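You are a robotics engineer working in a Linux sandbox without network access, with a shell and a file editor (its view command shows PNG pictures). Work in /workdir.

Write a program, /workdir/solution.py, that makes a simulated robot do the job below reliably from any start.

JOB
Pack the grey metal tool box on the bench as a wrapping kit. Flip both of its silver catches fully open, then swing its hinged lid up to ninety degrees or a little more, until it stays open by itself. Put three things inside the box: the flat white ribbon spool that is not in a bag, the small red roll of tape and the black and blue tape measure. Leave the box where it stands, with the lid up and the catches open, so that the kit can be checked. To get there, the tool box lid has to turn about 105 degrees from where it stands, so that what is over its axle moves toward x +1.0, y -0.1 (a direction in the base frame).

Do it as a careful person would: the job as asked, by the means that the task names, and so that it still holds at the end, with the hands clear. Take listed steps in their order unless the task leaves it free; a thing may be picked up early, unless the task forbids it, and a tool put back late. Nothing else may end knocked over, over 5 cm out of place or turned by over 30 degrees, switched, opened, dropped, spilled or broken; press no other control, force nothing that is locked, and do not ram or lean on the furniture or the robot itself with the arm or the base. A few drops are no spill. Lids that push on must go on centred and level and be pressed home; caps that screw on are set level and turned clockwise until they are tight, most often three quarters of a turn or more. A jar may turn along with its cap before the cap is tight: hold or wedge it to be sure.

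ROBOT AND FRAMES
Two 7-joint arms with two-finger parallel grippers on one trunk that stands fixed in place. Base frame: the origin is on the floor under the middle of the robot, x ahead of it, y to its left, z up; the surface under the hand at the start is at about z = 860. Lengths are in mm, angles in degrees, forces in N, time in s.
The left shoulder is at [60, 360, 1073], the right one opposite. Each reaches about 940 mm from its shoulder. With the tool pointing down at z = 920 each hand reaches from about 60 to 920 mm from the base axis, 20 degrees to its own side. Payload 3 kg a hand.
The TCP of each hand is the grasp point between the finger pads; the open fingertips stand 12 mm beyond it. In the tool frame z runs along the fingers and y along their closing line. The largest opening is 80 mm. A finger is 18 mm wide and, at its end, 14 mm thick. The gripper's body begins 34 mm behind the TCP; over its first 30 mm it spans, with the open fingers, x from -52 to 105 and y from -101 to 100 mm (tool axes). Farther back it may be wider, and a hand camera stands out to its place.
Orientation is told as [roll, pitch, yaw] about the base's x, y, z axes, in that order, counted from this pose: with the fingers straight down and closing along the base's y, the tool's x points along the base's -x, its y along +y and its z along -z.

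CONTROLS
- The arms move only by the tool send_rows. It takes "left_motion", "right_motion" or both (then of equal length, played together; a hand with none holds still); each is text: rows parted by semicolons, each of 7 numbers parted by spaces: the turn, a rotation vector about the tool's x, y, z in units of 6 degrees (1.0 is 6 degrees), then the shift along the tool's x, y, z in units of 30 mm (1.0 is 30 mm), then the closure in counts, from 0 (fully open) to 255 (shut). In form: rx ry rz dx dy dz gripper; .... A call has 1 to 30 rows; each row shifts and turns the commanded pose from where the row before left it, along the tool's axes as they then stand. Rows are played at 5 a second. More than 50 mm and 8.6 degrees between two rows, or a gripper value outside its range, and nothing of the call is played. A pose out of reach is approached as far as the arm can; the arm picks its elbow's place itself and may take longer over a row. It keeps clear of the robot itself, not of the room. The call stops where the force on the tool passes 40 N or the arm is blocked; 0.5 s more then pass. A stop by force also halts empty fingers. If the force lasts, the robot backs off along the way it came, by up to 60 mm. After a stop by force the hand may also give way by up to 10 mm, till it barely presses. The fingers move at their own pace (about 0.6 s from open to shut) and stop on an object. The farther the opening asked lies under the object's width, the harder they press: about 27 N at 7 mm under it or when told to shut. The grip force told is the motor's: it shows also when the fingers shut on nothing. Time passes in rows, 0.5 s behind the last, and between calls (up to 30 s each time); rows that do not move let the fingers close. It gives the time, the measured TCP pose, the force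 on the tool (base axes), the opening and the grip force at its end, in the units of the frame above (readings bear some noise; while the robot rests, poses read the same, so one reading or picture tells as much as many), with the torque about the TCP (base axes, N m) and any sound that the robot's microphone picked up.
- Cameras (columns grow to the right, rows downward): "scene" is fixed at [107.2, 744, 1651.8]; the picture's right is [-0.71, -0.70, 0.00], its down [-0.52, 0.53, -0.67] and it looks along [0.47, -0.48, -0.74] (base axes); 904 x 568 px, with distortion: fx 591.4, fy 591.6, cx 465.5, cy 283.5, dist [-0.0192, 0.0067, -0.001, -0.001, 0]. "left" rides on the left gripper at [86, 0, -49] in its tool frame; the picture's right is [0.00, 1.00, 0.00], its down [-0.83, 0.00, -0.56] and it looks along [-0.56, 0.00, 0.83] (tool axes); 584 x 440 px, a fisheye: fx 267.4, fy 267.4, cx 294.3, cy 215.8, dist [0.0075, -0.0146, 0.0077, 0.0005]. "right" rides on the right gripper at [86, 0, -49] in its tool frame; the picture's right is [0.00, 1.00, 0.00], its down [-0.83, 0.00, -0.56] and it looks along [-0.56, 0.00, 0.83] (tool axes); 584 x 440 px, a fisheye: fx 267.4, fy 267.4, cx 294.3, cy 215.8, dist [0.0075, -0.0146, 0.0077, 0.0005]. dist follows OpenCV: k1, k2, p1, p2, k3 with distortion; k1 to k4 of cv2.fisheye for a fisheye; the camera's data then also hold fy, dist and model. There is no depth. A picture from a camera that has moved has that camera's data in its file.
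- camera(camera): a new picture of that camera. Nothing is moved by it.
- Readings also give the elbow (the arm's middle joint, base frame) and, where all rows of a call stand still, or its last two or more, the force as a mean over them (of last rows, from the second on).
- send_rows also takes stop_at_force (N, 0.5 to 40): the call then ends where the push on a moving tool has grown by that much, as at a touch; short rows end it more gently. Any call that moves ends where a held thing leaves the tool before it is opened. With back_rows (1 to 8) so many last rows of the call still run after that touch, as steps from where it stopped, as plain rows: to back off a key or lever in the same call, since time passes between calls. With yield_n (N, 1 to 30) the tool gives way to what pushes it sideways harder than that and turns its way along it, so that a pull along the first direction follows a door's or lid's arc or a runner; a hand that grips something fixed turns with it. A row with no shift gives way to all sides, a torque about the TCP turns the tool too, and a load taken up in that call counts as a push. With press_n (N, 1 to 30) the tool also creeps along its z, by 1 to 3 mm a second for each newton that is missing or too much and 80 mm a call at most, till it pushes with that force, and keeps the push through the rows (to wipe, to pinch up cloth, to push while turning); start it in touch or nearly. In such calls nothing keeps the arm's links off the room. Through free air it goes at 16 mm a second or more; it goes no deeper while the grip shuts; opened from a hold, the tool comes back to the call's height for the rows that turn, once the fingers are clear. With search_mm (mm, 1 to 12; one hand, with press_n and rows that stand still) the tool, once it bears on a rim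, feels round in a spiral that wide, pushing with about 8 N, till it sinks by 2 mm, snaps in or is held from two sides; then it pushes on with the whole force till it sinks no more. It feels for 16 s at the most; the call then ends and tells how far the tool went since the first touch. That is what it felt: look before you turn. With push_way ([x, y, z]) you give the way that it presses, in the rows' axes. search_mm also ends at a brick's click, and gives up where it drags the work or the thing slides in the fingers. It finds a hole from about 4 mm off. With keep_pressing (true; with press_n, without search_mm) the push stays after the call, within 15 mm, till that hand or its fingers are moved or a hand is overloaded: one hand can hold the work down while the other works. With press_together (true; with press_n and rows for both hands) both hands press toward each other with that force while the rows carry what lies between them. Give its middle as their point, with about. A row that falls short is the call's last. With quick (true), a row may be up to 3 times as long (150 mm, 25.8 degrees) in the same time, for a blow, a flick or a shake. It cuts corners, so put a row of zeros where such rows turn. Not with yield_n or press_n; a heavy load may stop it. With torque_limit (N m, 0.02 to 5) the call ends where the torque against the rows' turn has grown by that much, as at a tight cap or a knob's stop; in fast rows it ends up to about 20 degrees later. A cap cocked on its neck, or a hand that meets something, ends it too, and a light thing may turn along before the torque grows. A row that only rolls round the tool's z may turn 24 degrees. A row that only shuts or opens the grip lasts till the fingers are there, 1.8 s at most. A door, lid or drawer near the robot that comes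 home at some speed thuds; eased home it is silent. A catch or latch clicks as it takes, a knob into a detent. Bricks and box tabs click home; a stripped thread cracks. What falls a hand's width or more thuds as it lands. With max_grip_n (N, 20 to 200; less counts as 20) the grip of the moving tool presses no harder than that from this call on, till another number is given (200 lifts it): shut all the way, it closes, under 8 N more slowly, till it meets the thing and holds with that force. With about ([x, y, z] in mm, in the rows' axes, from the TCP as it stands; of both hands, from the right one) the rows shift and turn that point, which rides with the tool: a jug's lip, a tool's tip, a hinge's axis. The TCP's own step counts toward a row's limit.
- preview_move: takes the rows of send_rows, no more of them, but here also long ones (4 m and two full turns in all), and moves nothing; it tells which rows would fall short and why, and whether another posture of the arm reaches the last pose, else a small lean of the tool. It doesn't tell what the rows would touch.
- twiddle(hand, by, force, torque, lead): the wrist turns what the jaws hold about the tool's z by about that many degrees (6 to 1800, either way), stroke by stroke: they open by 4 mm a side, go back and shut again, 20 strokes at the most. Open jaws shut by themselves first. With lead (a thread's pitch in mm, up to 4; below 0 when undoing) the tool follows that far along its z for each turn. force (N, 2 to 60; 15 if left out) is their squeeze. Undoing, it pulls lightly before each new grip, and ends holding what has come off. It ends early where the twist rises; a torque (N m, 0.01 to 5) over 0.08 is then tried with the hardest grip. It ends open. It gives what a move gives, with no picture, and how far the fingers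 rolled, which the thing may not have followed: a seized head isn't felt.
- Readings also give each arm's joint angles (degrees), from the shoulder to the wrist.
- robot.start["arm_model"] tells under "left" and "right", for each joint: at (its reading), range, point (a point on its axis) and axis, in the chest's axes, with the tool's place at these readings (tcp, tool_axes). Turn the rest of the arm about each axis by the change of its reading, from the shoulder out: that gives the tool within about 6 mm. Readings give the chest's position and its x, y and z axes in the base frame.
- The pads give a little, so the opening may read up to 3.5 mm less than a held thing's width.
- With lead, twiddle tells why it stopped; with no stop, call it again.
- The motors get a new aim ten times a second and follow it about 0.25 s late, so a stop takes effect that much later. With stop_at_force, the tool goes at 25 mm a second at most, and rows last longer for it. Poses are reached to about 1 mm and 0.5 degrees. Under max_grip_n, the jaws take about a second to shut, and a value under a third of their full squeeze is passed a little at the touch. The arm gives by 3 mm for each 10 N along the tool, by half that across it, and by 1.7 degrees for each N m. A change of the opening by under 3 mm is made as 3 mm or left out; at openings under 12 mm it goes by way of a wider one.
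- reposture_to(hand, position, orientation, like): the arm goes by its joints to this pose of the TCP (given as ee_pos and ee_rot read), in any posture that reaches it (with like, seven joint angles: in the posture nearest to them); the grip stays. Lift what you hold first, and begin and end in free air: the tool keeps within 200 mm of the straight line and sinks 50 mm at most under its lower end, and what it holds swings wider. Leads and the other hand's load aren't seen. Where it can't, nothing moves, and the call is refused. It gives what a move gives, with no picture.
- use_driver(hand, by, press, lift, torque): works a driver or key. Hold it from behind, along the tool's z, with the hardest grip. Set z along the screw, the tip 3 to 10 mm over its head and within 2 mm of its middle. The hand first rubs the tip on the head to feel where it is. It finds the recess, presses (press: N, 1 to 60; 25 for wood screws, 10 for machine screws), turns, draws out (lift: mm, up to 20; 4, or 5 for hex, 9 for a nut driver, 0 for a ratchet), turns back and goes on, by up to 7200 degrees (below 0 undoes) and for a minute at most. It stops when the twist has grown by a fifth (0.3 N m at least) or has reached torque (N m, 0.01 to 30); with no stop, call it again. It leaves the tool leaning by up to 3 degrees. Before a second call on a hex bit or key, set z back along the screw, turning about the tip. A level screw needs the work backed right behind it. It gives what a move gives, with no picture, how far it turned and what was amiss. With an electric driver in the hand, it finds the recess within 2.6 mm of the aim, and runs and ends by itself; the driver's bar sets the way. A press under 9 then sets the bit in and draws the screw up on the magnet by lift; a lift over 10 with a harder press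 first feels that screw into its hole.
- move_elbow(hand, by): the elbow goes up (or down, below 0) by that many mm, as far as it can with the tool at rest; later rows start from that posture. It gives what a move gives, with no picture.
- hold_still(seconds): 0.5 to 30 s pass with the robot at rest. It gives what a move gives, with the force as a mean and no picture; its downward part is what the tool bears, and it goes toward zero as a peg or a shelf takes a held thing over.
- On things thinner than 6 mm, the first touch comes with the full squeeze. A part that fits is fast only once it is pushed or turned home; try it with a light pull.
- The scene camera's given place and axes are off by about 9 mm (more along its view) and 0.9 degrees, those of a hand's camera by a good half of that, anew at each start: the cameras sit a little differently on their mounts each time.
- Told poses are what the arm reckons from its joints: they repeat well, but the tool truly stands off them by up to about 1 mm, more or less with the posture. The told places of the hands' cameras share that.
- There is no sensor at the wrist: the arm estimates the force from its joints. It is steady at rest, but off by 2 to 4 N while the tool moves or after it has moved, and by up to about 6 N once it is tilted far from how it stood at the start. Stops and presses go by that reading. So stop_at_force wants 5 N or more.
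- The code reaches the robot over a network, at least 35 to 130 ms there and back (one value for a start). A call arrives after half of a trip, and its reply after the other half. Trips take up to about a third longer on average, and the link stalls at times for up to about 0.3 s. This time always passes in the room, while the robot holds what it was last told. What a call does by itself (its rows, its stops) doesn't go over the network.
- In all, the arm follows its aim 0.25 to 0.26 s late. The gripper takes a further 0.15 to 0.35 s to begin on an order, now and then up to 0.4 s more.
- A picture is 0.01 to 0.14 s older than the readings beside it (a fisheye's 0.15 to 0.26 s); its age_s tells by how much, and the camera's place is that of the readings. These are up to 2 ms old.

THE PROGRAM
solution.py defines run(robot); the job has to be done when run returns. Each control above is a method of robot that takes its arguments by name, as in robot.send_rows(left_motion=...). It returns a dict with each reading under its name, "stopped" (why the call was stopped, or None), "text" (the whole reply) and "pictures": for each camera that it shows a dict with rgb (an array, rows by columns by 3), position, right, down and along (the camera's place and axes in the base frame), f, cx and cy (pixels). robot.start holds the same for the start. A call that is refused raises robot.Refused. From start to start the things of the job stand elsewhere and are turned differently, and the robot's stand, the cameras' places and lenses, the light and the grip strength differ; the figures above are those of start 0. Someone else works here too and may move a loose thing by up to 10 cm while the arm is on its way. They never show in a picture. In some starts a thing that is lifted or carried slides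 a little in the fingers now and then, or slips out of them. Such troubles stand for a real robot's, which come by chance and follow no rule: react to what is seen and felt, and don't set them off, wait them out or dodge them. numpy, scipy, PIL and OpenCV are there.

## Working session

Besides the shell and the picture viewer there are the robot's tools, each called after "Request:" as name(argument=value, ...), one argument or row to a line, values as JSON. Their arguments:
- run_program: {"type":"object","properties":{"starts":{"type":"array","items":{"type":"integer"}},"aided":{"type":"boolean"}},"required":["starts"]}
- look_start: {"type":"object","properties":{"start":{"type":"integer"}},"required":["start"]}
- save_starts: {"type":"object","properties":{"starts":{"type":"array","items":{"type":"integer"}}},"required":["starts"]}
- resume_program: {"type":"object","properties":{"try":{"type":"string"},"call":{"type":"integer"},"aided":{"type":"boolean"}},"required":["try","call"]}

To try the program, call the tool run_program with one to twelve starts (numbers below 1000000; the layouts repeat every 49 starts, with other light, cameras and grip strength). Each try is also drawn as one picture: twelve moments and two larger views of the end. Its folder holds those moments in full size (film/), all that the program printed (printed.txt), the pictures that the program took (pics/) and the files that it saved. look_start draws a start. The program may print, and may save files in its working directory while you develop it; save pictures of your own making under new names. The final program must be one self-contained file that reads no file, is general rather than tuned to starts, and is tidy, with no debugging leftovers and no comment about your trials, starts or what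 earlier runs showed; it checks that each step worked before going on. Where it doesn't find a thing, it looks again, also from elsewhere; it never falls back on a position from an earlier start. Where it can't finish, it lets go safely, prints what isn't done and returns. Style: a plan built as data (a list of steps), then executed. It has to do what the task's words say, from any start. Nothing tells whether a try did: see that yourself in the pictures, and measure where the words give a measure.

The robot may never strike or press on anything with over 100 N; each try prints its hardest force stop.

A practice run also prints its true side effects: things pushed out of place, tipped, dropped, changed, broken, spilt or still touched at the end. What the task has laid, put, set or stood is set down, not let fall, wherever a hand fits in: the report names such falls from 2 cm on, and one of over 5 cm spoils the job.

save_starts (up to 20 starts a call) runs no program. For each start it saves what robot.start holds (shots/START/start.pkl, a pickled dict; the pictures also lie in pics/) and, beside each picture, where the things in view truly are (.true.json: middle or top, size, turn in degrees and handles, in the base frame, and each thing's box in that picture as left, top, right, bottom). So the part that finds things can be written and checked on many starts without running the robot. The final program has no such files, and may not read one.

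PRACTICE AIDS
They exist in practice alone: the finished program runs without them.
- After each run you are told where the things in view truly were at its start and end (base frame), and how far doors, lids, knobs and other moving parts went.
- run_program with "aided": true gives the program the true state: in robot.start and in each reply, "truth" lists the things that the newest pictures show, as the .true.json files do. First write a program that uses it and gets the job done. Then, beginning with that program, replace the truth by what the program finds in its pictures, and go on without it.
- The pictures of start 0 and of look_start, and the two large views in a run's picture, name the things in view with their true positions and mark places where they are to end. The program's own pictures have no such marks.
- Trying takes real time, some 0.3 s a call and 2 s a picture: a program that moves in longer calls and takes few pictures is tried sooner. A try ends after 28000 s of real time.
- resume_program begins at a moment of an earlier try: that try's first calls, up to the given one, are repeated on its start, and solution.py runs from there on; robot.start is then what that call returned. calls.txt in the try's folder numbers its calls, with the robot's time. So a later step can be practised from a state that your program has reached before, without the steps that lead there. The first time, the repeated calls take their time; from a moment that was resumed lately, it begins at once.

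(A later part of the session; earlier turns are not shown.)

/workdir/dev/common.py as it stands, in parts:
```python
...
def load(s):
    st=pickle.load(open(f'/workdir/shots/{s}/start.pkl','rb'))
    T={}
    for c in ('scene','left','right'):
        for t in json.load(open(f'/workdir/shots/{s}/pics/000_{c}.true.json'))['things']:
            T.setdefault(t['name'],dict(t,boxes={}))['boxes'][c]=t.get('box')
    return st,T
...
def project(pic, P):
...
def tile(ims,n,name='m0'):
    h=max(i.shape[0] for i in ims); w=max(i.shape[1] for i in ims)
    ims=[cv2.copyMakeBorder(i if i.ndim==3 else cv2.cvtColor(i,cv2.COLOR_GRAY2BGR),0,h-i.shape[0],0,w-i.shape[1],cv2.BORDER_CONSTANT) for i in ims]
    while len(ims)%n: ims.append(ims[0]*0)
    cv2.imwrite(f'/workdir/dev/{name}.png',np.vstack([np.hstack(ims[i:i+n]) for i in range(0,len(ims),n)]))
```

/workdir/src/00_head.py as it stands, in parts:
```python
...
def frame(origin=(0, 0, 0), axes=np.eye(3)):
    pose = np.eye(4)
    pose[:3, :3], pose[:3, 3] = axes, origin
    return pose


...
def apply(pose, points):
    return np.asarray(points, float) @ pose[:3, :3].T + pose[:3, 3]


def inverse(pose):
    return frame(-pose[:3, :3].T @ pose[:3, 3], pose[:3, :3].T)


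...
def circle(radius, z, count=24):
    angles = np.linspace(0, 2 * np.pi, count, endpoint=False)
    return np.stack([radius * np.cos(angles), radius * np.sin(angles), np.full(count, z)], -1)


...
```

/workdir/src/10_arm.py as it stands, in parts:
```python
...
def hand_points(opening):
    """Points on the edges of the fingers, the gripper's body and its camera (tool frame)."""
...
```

View /workdir/runs/011_start117/film.png

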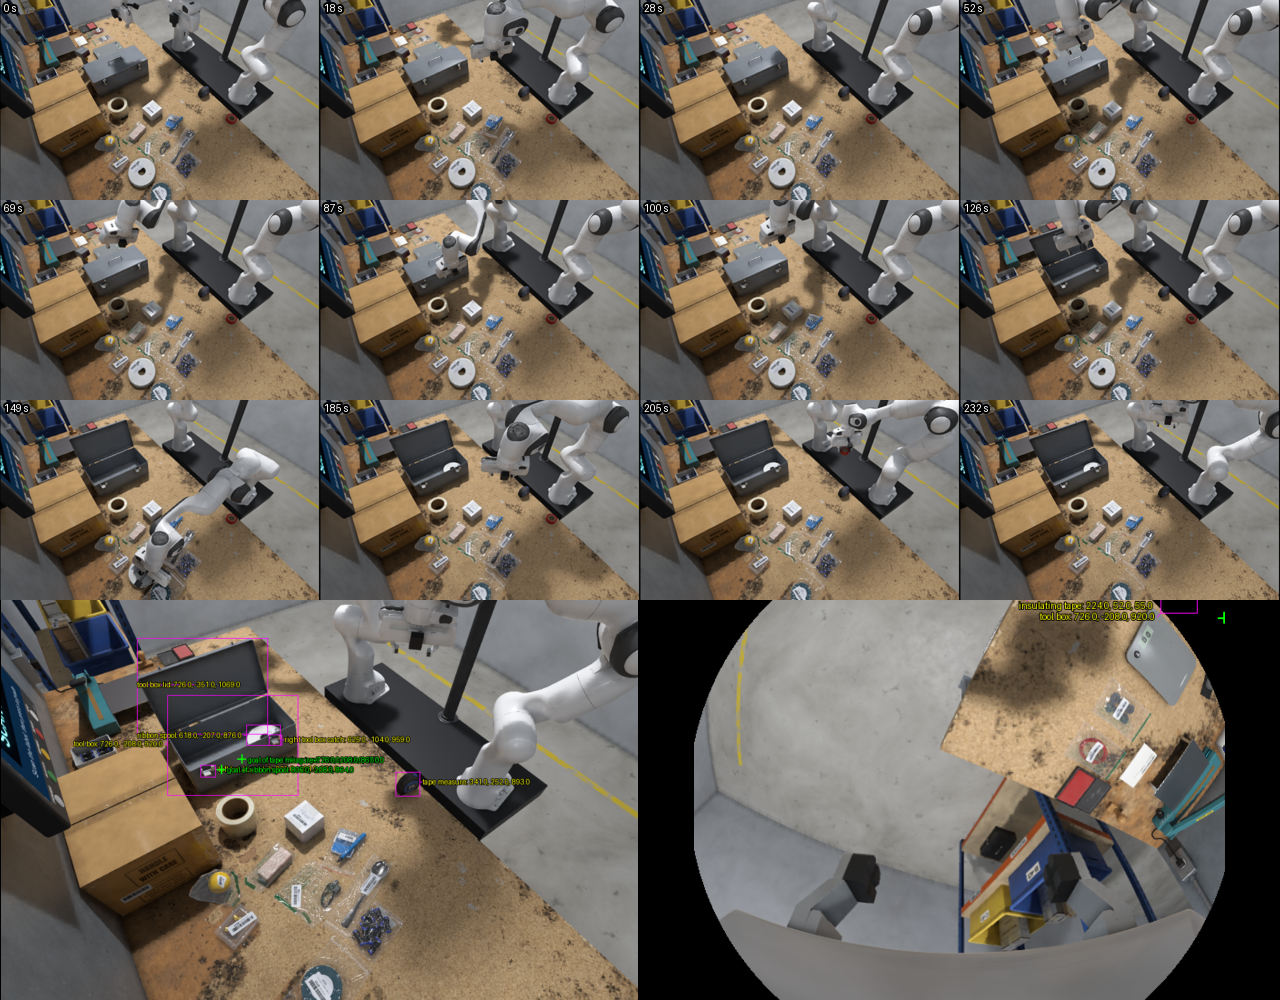

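```bash
cd /workdir && awk 'NR>=95' runs/011_start117/calls.txt | cut -c1-260 | head -60
```

```text
95 191.8 s camera
96 192.6 s send_rows
97 195.0 s send_rows
98 196.8 s send_rows
99 199.5 s send_rows
100 203.6 s reposture_to
101 205.4 s send_rows
102 211.8 s send_rows
103 213.6 s send_rows
104 216.4 s send_rows
105 217.5 s hold_still
106 217.6 s camera
107 222.9 s reposture_to
108 224.0 s hold_still
109 224.0 s camera
110 227.2 s reposture_to
111 228.2 s hold_still
112 228.3 s camera
113 230.8 s reposture_to
114 231.9 s hold_still
115 232.0 s camera
```

```bash
cd /workdir && cat > dev/t6.py <<'E'
import pickle,glob,sys,numpy as np
s=sys.argv[1]
for f in sorted(glob.glob(f'/workdir/runs/011_start{s}/v*.pkl')):
    v=pickle.load(open(f,'rb'))
    T=v['truth']
    print(f[-7:],v['side'],v['where'][1:],np.round(v['tcp'][:3,3]),round(v['other']['time_s']),[ (n[:6],T[n]['centre']) for n in('insulating tape','tape measure','ribbon spool') if n in T and n in v['now']])
print(T['insulating tape']); print(T['tape measure'])
E
python3 dev/t6.py 117; ls runs/011_start117/film
```

```text
v00.pkl left ['run', 'survey', 'look'] [ 400.  300. 1320.] 7 [('insula', [333.0, 491.0, 869.0]), ('tape m', [341.0, 252.0, 893.0]), ('ribbon', [927.0, 447.0, 872.0])]
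v01.pkl left ['run', 'survey', 'look'] [ 620.  430. 1270.] 11 [('insula', [333.0, 491.0, 869.0]), ('tape m', [341.0, 252.0, 893.0]), ('ribbon', [927.0, 447.0, 872.0])]
v02.pkl left ['run', 'survey', 'look'] [ 540.  140. 1190.] 18 [('insula', [333.0, 491.0, 869.0]), ('tape m', [341.0, 252.0, 893.0]), ('ribbon', [927.0, 447.0, 872.0])]
v03.pkl right ['run', 'survey', 'look'] [ 430. -270. 1380.] 27 [('insula', [333.0, 491.0, 869.0]), ('tape m', [341.0, 252.0, 893.0]), ('ribbon', [927.0, 447.0, 872.0])]
v04.pkl right ['run', 'survey', 'look'] [ 580. -520. 1330.] 31 [('insula', [333.0, 491.0, 869.0]), ('tape m', [341.0, 252.0, 893.0]), ('ribbon', [927.0, 447.0, 872.0])]
v05.pkl right ['run', 'survey', 'look'] [ 480.   30. 1190.] 37 [('insula', [333.0, 491.0, 869.0]), ('tape m', [341.0, 252.0, 893.0]), ('ribbon', [927.0, 447.0, 872.0])]
v06.pkl right ['run', 'survey', 'look'] [ 480.   30. 1260.] 42 [('insula', [333.0, 491.0, 869.0]), ('tape m', [341.0, 252.0, 893.0]), ('ribbon', [927.0, 447.0, 872.0])]
v07.pkl right ['run', 'survey', 'look'] [ 726. -357. 1185.] 45 [('insula', [333.0, 491.0, 869.0]), ('tape m', [341.0, 252.0, 893.0]), ('ribbon', [927.0, 447.0, 872.0])]
v08.pkl right ['run', 'survey', 'look'] [ 726.  -87. 1185.] 52 [('insula', [333.0, 491.0, 869.0]), ('tape m', [341.0, 252.0, 893.0]), ('ribbon', [927.0, 447.0, 872.0])]
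v09.pkl right ['open_catch', 'begin_on_box', 'look'] [ 719. -116. 1185.] 58 [('insula', [333.0, 491.0, 869.0]), ('tape m', [341.0, 252.0, 893.0]), ('ribbon', [927.0, 447.0, 872.0])]
v10.pkl right ['run', 'open_catch', 'look'] [ 726.  -86. 1185.] 73 [('insula', [333.0, 491.0, 869.0]), ('tape m', [341.0, 252.0, 893.0]), ('ribbon', [927.0, 447.0, 872.0])]
v11.pkl right ['open_catch', 'begin_on_box', 'look'] [ 637.  -85. 1185.] 79 [('insula', [333.0, 491.0, 869.0]), ('tape m', [341.0, 252.0, 893.0]), ('ribbon', [927.0, 447.0, 872.0])]
v12.pkl right ['run', 'open_catch', 'look'] [ 725.  -87. 1185.] 94 [('insula', [333.0, 491.0, 869.0]), ('tape m', [341.0, 252.0, 893.0]), ('ribbon', [927.0, 447.0, 872.0])]
v13.pkl right ['raise_lid', 'begin_on_box', 'look'] [ 606.  -89. 1185.] 100 [('insula', [333.0, 491.0, 869.0]), ('tape m', [341.0, 252.0, 893.0]), ('ribbon', [927.0, 447.0, 872.0])]
v14.pkl right ['run', 'raise_lid', 'look'] [ 726.  -87. 1185.] 126 [('insula', [333.0, 491.0, 869.0]), ('tape m', [341.0, 252.0, 893.0]), ('ribbon', [927.0, 447.0, 872.0])]
v15.pkl left ['carry', 'take', 'sight'] [ 792.  465. 1185.] 138 [('insula', [333.0, 491.0, 869.0]), ('tape m', [341.0, 252.0, 893.0]), ('ribbon', [927.0, 447.0, 872.0])]
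v16.pkl left ['carry', 'take', 'sight'] [886. 476. 946.] 141 [('insula', [333.0, 491.0, 869.0]), ('tape m', [341.0, 252.0, 893.0]), ('ribbon', [927.0, 447.0, 872.0])]
v17.pkl left ['pack', 'carry', 'set_down'] [ 564. -134. 1184.] 176 [('insula', [333.0, 491.0, 869.0]), ('tape m', [341.0, 252.0, 893.0]), ('ribbon', [618.0, -207.0, 876.0])]
v18.pkl left ['carry', 'take', 'sight'] [ 351.  499. 1185.] 187 [('insula', [333.0, 491.0, 869.0]), ('tape m', [341.0, 252.0, 893.0]), ('ribbon', [618.0, -207.0, 876.0])]
v19.pkl left ['carry', 'take', 'sight'] [352. 499. 950.] 191 [('insula', [333.0, 491.0, 869.0]), ('tape m', [341.0, 252.0, 893.0]), ('ribbon', [618.0, -207.0, 876.0])]
v20.pkl left ['shift_aside', 'carry', 'set_down'] [ 181.   50. 1186.] 216 [('insula', [224.0, 52.0, 55.0]), ('tape m', [341.0, 252.0, 893.0]), ('ribbon', [618.0, -207.0, 876.0])]
v21.pkl left ['prepare', 'search', 'look'] [ 253.   80. 1245.] 223 [('insula', [224.0, 52.0, 55.0]), ('tape m', [341.0, 252.0, 893.0]), ('ribbon', [618.0, -207.0, 876.0])]
v22.pkl left ['prepare', 'search', 'look'] [ 253.   80. 1245.] 227 [('insula', [224.0, 52.0, 55.0]), ('tape m', [341.0, 252.0, 893.0]), ('ribbon', [618.0, -207.0, 876.0])]
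v23.pkl left ['prepare', 'search', 'look'] [ 253.   80. 1245.] 231 [('insula', [224.0, 52.0, 55.0]), ('tape m', [341.0, 252.0, 893.0]), ('ribbon', [618.0, -207.0, 876.0])]
{'name': 'insulating tape', 'centre': [224.0, 52.0, 55.0], 'size': [62.0, 62.0, 19.0], 'yaw': -36.0, 'tilt': 0, 'foot_top_z': [46.0, 65.0]}
{'name': 'tape measure', 'centre': [341.0, 252.0, 893.0], 'size': [72.0, 32.0, 67.0], 'yaw': 173.0, 'tilt': 1, 'foot_top_z': [860.0, 927.0]}
00_0s.png
01_18s.png
02_28s.png
03_52s.png
04_69s.png
05_87s.png
06_100s.png
07_126s.png
08_149s.png
09_185s.png
10_205s.png
11_232s.png
```

```bash
cd /workdir && cat > dev/vc.py <<'E'
import pickle,glob,sys,numpy as np,cv2
sys.path.insert(0,'/workdir/dev')
from common import *
def views(run):
    d=glob.glob(f'/workdir/runs/{run}')[0]
    return [pickle.load(open(f,'rb')) for f in sorted(glob.glob(d+'/v*.pkl'))]
def bgr(v): return np.ascontiguousarray(v['pic']['rgb'][...,::-1])
RUNS=[f'011_start{s}' for s in (103,105,111,112,114,117,125,127,132,134,139,142)]
E
python3 -c "
import sys; sys.path.insert(0,'dev')
from vc import *
V=views('011_start117')
tile([bgr(v)[:,40:545] for v in V[:9]],3)
"
```

```text
(no output)
```

View /workdir/dev/m0.png

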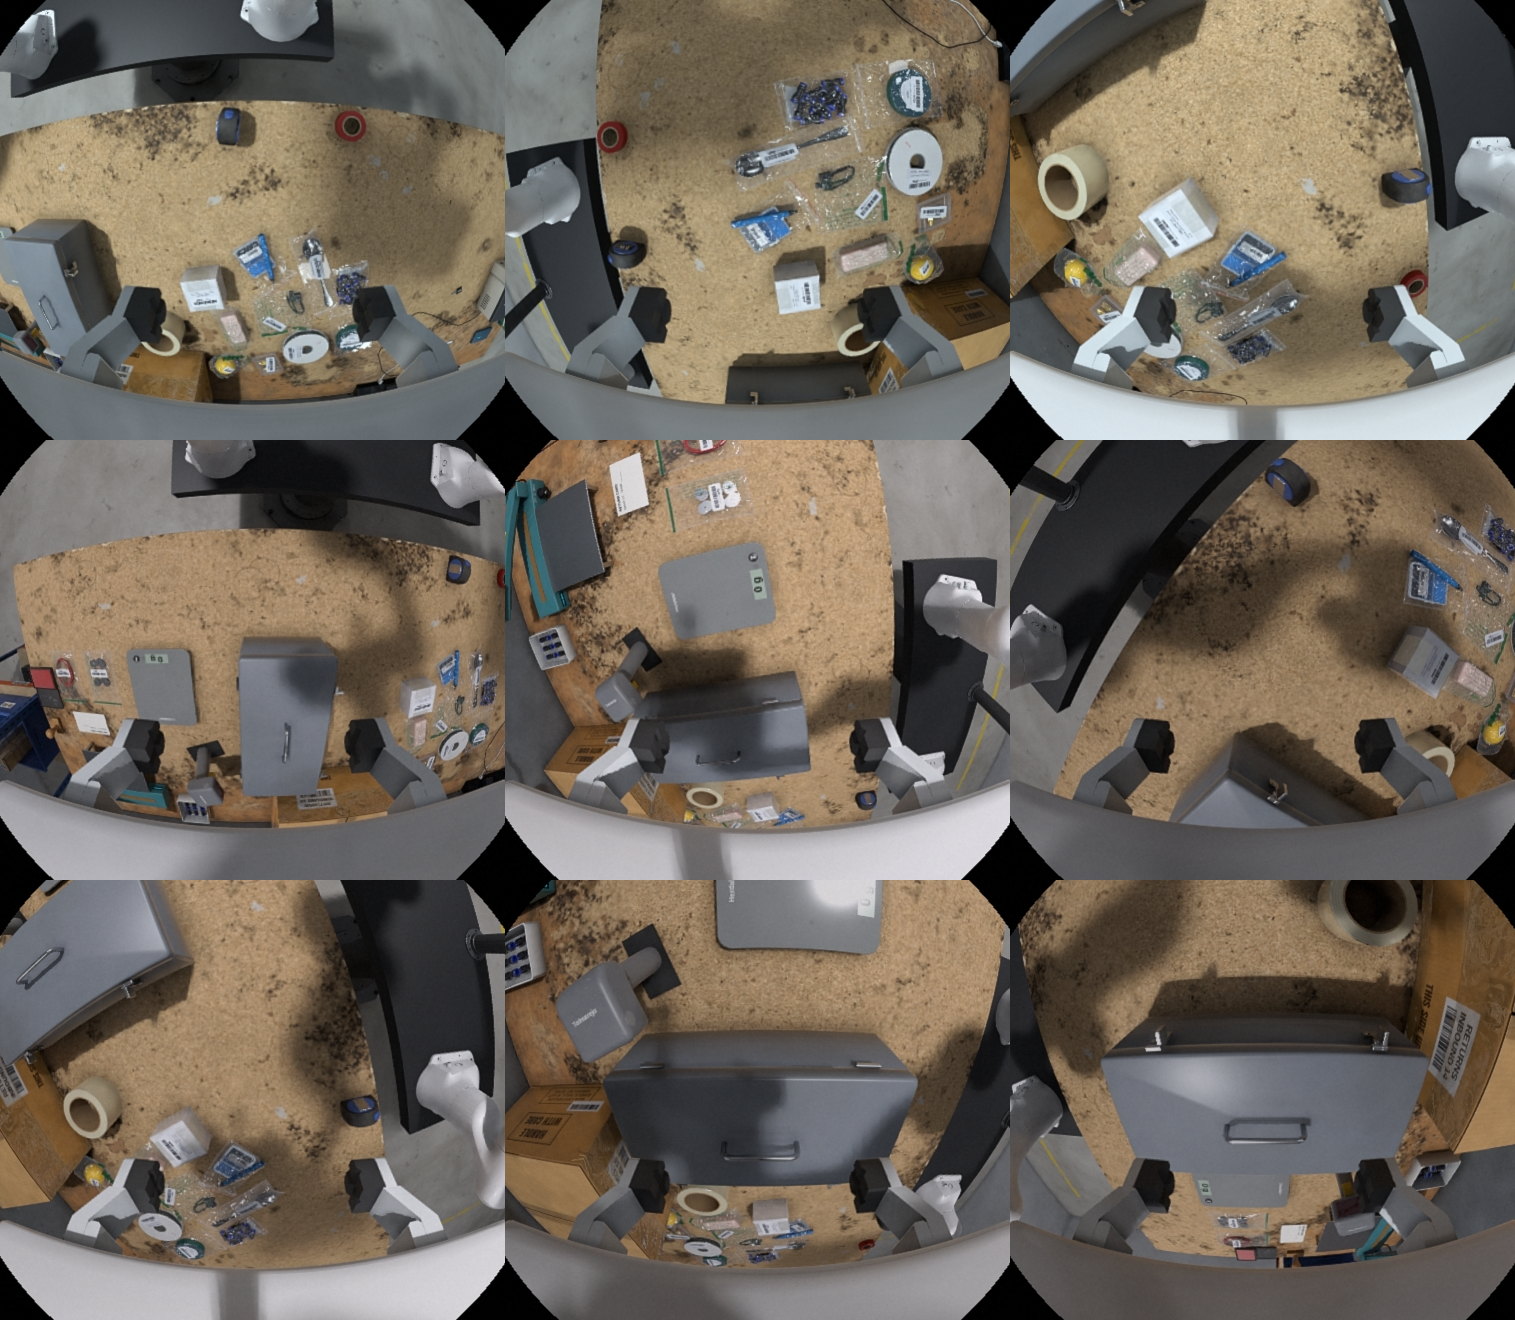

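```bash
cd /workdir && python3 dev/t6.py 103 | cut -c1-220 | tail -24; python3 -c "
import sys; sys.path.insert(0,'dev')
from vc import *
V=views('011_start103')
tile([bgr(V[i])[:,40:545] for i in (9,12,13,14,15,16,17,20,21,22,23,24)],4)
import collections
print(collections.Counter(load(s)[1]['tool box']['foot_top_z'][0] for s in range(60)))
"
```

```text
v13.pkl right ['raise_lid', 'begin_on_box', 'look'] [ 479. -426. 1185.] 103 [('insula', [397.0, 288.0, 869.0]), ('tape m', [228.0, 186.0, 893.0]), ('ribbon', [827.0, 347.0, 872.0])]
v14.pkl right ['run', 'raise_lid', 'look'] [ 603. -420. 1185.] 129 [('insula', [397.0, 288.0, 869.0]), ('tape m', [228.0, 186.0, 893.0]), ('ribbon', [827.0, 347.0, 872.0])]
v15.pkl left ['carry', 'take', 'sight'] [ 716.  380. 1186.] 142 [('insula', [397.0, 288.0, 869.0]), ('tape m', [228.0, 186.0, 893.0]), ('ribbon', [827.0, 347.0, 872.0])]
v16.pkl left ['carry', 'take', 'sight'] [847. 381. 949.] 146 [('insula', [397.0, 288.0, 869.0]), ('tape m', [228.0, 186.0, 893.0]), ('ribbon', [827.0, 347.0, 872.0])]
v17.pkl left ['shift_aside', 'carry', 'set_down'] [ 390.   89. 1185.] 175 [('insula', [397.0, 288.0, 869.0]), ('tape m', [228.0, 186.0, 893.0]), ('ribbon', [391.0, 49.0, 872.0])]
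v18.pkl right ['carry', 'take', 'sight'] [ 411.   89. 1185.] 189 [('insula', [397.0, 288.0, 869.0]), ('tape m', [228.0, 186.0, 893.0]), ('ribbon', [391.0, 49.0, 872.0])]
v19.pkl right ['carry', 'take', 'sight'] [410.  91. 949.] 193 [('insula', [397.0, 288.0, 869.0]), ('tape m', [228.0, 186.0, 893.0]), ('ribbon', [391.0, 49.0, 872.0])]
v20.pkl right ['pack', 'carry', 'set_down'] [ 496. -305. 1185.] 222 [('insula', [397.0, 288.0, 869.0]), ('tape m', [228.0, 186.0, 893.0]), ('ribbon', [458.0, -313.0, 876.0])]
v21.pkl right ['carry', 'take', 'sight'] [ 363.  222. 1185.] 229 [('insula', [397.0, 288.0, 869.0]), ('tape m', [228.0, 186.0, 893.0]), ('ribbon', [458.0, -313.0, 876.0])]
v22.pkl right ['carry', 'take', 'sight'] [396. 288. 950.] 233 [('insula', [397.0, 288.0, 869.0]), ('tape m', [228.0, 186.0, 893.0]), ('ribbon', [458.0, -313.0, 876.0])]
v23.pkl right ['pack', 'carry', 'set_down'] [ 641. -283. 1184.] 262 [('insula', [639.0, -282.0, 873.0]), ('tape m', [228.0, 186.0, 893.0]), ('ribbon', [458.0, -313.0, 876.0])]
v24.pkl right ['carry', 'take', 'sight'] [ 228.  185. 1185.] 268 [('insula', [639.0, -282.0, 873.0]), ('tape m', [228.0, 186.0, 893.0]), ('ribbon', [458.0, -313.0, 876.0])]
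v25.pkl right ['carry', 'take', 'sight'] [229. 188. 983.] 272 [('insula', [639.0, -282.0, 873.0]), ('tape m', [228.0, 186.0, 893.0]), ('ribbon', [458.0, -313.0, 876.0])]
v26.pkl left ['prepare', 'search', 'look'] [ 256.  214. 1245.] 296 [('insula', [639.0, -282.0, 873.0]), ('tape m', [609.0, -12.0, 876.0]), ('ribbon', [458.0, -313.0, 876.0])]
v27.pkl right ['carry', 'take', 'sight'] [ 535.   13. 1185.] 310 [('insula', [639.0, -282.0, 873.0]), ('tape m', [609.0, -12.0, 876.0]), ('ribbon', [458.0, -313.0, 876.0])]
v28.pkl right ['carry', 'take', 'sight'] [614.  15. 978.] 313 [('insula', [639.0, -282.0, 873.0]), ('tape m', [609.0, -12.0, 876.0]), ('ribbon', [458.0, -313.0, 876.0])]
v29.pkl right ['prepare', 'search', 'look'] [ 581.  -40. 1245.] 332 [('insula', [639.0, -282.0, 873.0]), ('tape m', [609.0, -12.0, 876.0]), ('ribbon', [458.0, -313.0, 876.0])]
v30.pkl right ['carry', 'take', 'sight'] [ 536.   13. 1185.] 340 [('insula', [639.0, -282.0, 873.0]), ('tape m', [609.0, -12.0, 876.0]), ('ribbon', [458.0, -313.0, 876.0])]
v31.pkl right ['carry', 'take', 'sight'] [613.  15. 977.] 343 [('insula', [639.0, -282.0, 873.0]), ('tape m', [609.0, -12.0, 876.0]), ('ribbon', [458.0, -313.0, 876.0])]
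v32.pkl right ['prepare', 'search', 'look'] [ 581.  -40. 1245.] 361 [('insula', [639.0, -282.0, 873.0]), ('tape m', [609.0, -12.0, 876.0]), ('ribbon', [458.0, -313.0, 876.0])]
v33.pkl right ['carry', 'take', 'sight'] [ 535.   13. 1185.] 369 [('insula', [639.0, -282.0, 873.0]), ('tape m', [609.0, -12.0, 876.0]), ('ribbon', [458.0, -313.0, 876.0])]
v34.pkl right ['carry', 'take', 'sight'] [615.  16. 976.] 372 [('insula', [639.0, -282.0, 873.0]), ('tape m', [609.0, -12.0, 876.0]), ('ribbon', [458.0, -313.0, 876.0])]
{'name': 'insulating tape', 'centre': [639.0, -282.0, 873.0], 'size': [62.0, 62.0, 19.0], 'yaw': -72.0, 'tilt': 0, 'foot_top_z': [864.0, 883.0]}
{'name': 'tape measure', 'centre': [609.0, -12.0, 876.0], 'size': [72.0, 32.0, 67.0], 'yaw': 80.0, 'tilt': 90, 'foot_top_z': [860.0, 892.0]}
Counter({860.0: 60})
```

View /workdir/dev/m0.png

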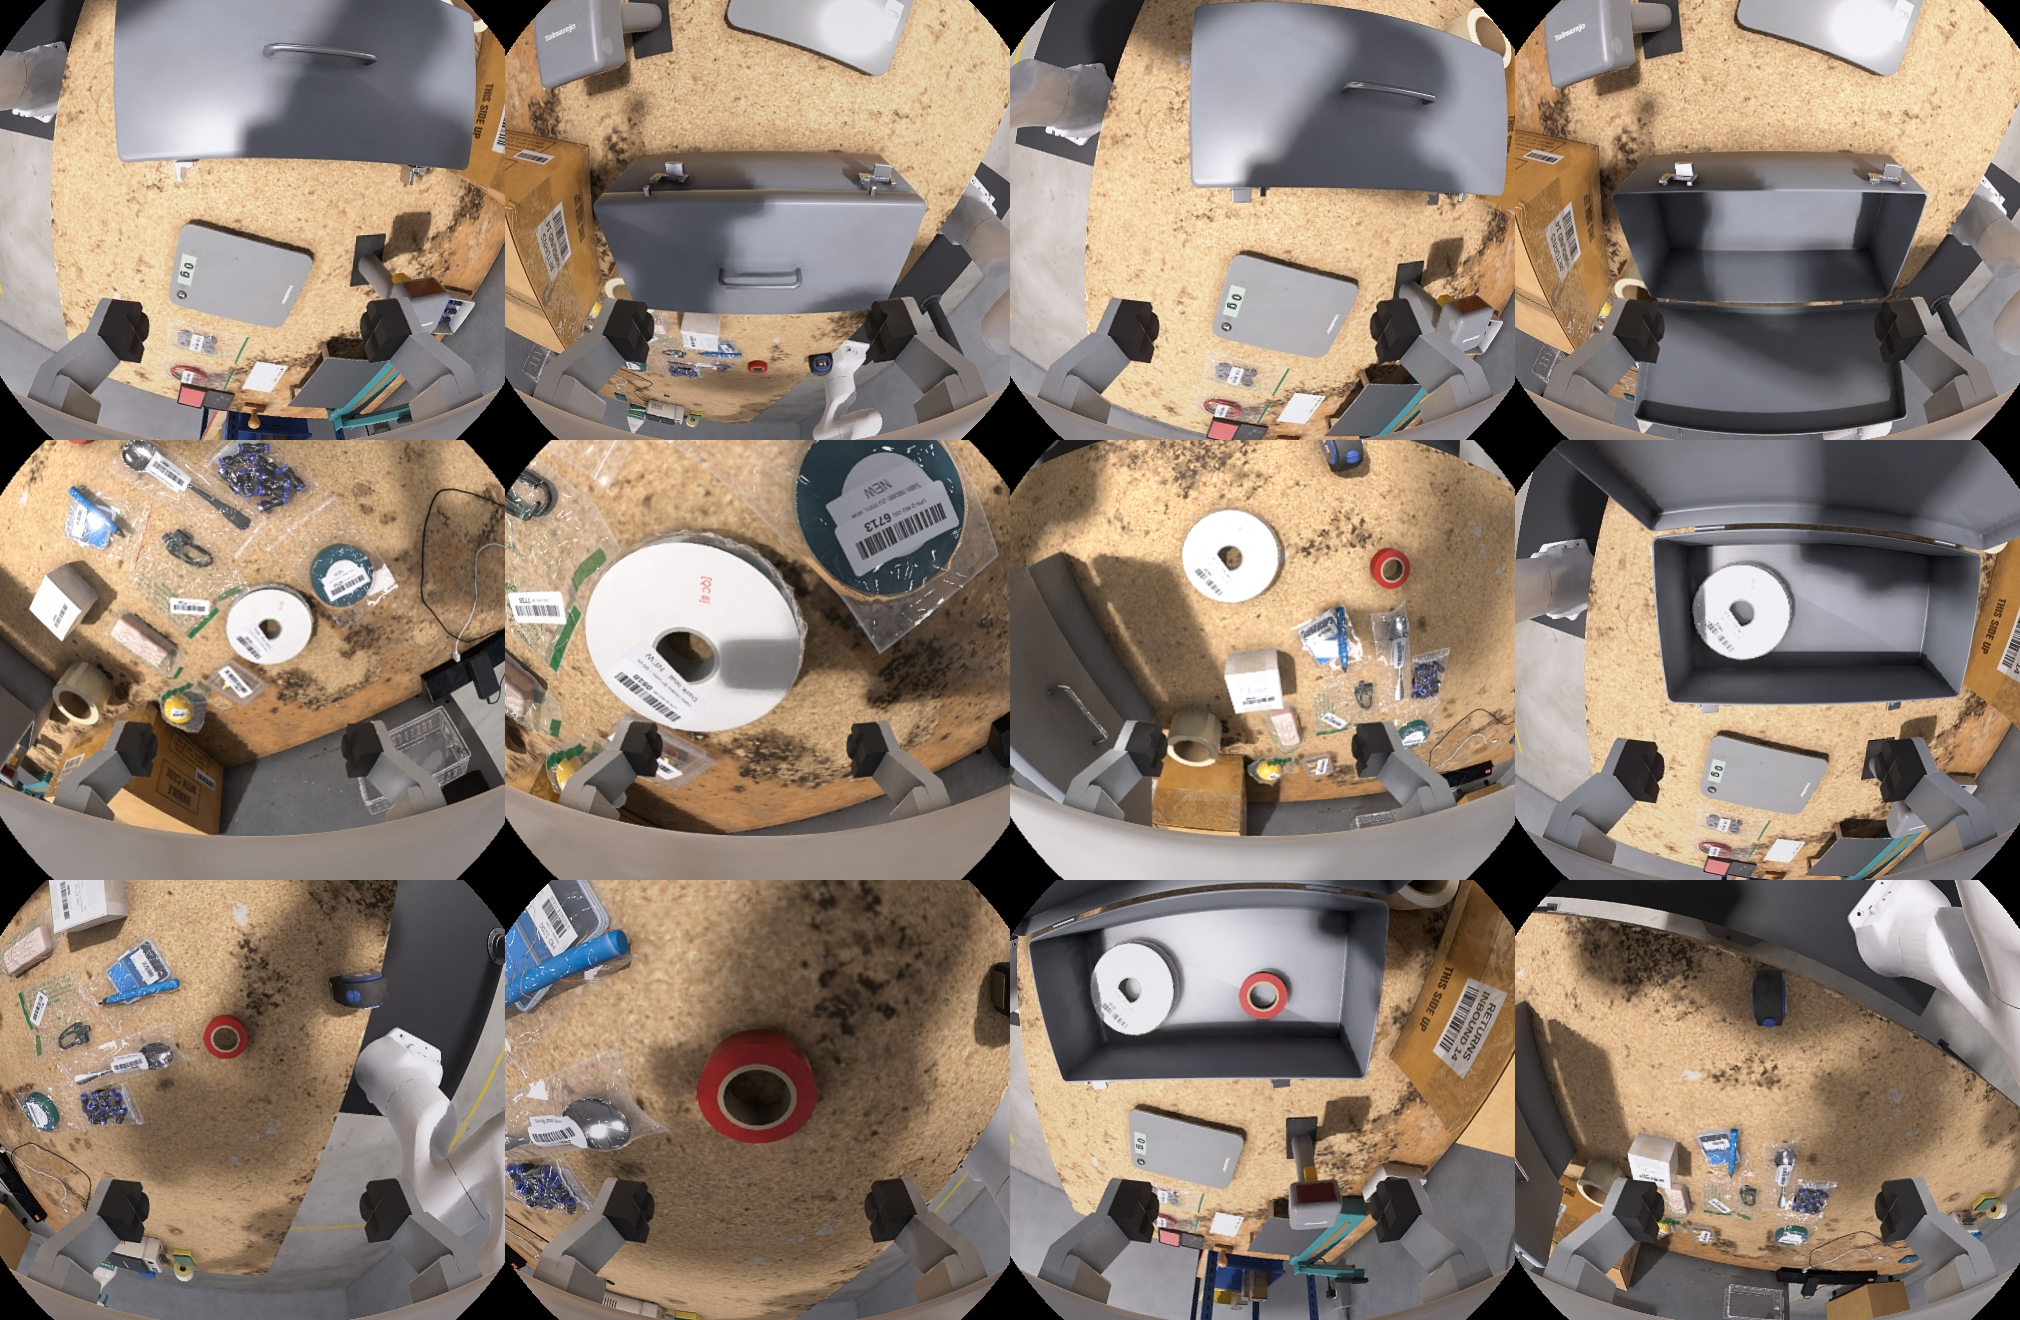

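```bash
cd /workdir && cat > dev/t7.py <<'E'
import sys; sys.path.insert(0,'/workdir/dev')
from vc import *
exec(open('/workdir/src/00_head.py').read()); exec(open('/workdir/src/10_arm.py').read())
ims=[]
for r in RUNS[:6]:
    V=views(r)
    for v in (V[0],V[3]):
        p=v['pic']; im=bgr(v).copy()
        cam=inverse(v['tcp'])@frame(p['position'],np.column_stack([p['right'],p['down'],p['along']]))
        print(r,v['side'],cam[:3,3].round(1),cam[:3,2].round(3),round(p['f'],1),round(p['cx'],1),round(p['cy'],1),p['rgb'].shape)
        for u in project(p,apply(v['tcp'],hand_points(80))):
            cv2.circle(im,(int(u[0]),int(u[1])),2,(0,255,0),-1)
        ims.append(im[200:])
tile(ims,3)
E
python3 dev/t7.py
```

```text
011_start103 left [ 85.9  -1.3 -50.3] [-0.562  0.002  0.827] 267.4 294.3 215.8 (440, 584, 3)
011_start103 right [ 86.8   0.1 -49.6] [-0.564 -0.002  0.826] 267.4 294.3 215.8 (440, 584, 3)
011_start105 left [ 85.6   0.4 -49.5] [-0.562 -0.     0.827] 267.4 294.3 215.8 (440, 584, 3)
011_start105 right [ 86.1  -0.3 -49.6] [-0.561  0.001  0.828] 267.4 294.3 215.8 (440, 584, 3)
011_start111 left [ 86.    0.6 -49.7] [-0.56   0.003  0.828] 267.4 294.3 215.8 (440, 584, 3)
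011_start111 right [ 85.7   0.2 -50. ] [-0.563  0.001  0.826] 267.4 294.3 215.8 (440, 584, 3)
011_start112 left [ 86.8   1.  -49.5] [-0.56   0.     0.828] 267.4 294.3 215.8 (440, 584, 3)
011_start112 right [ 85.2  -0.5 -50. ] [-0.561  0.001  0.828] 267.4 294.3 215.8 (440, 584, 3)
011_start114 left [ 85.7  -0.3 -49.3] [-0.562 -0.001  0.827] 267.4 294.3 215.8 (440, 584, 3)
011_start114 right [ 86.4  -0.5 -49.4] [-0.561  0.     0.828] 267.4 294.3 215.8 (440, 584, 3)
011_start117 left [ 85.4  -0.2 -49.7] [-0.559  0.004  0.829] 267.4 294.3 215.8 (440, 584, 3)
011_start117 right [ 86.   -0.8 -49.5] [-0.562  0.003  0.827] 267.4 294.3 215.8 (440, 584, 3)
```

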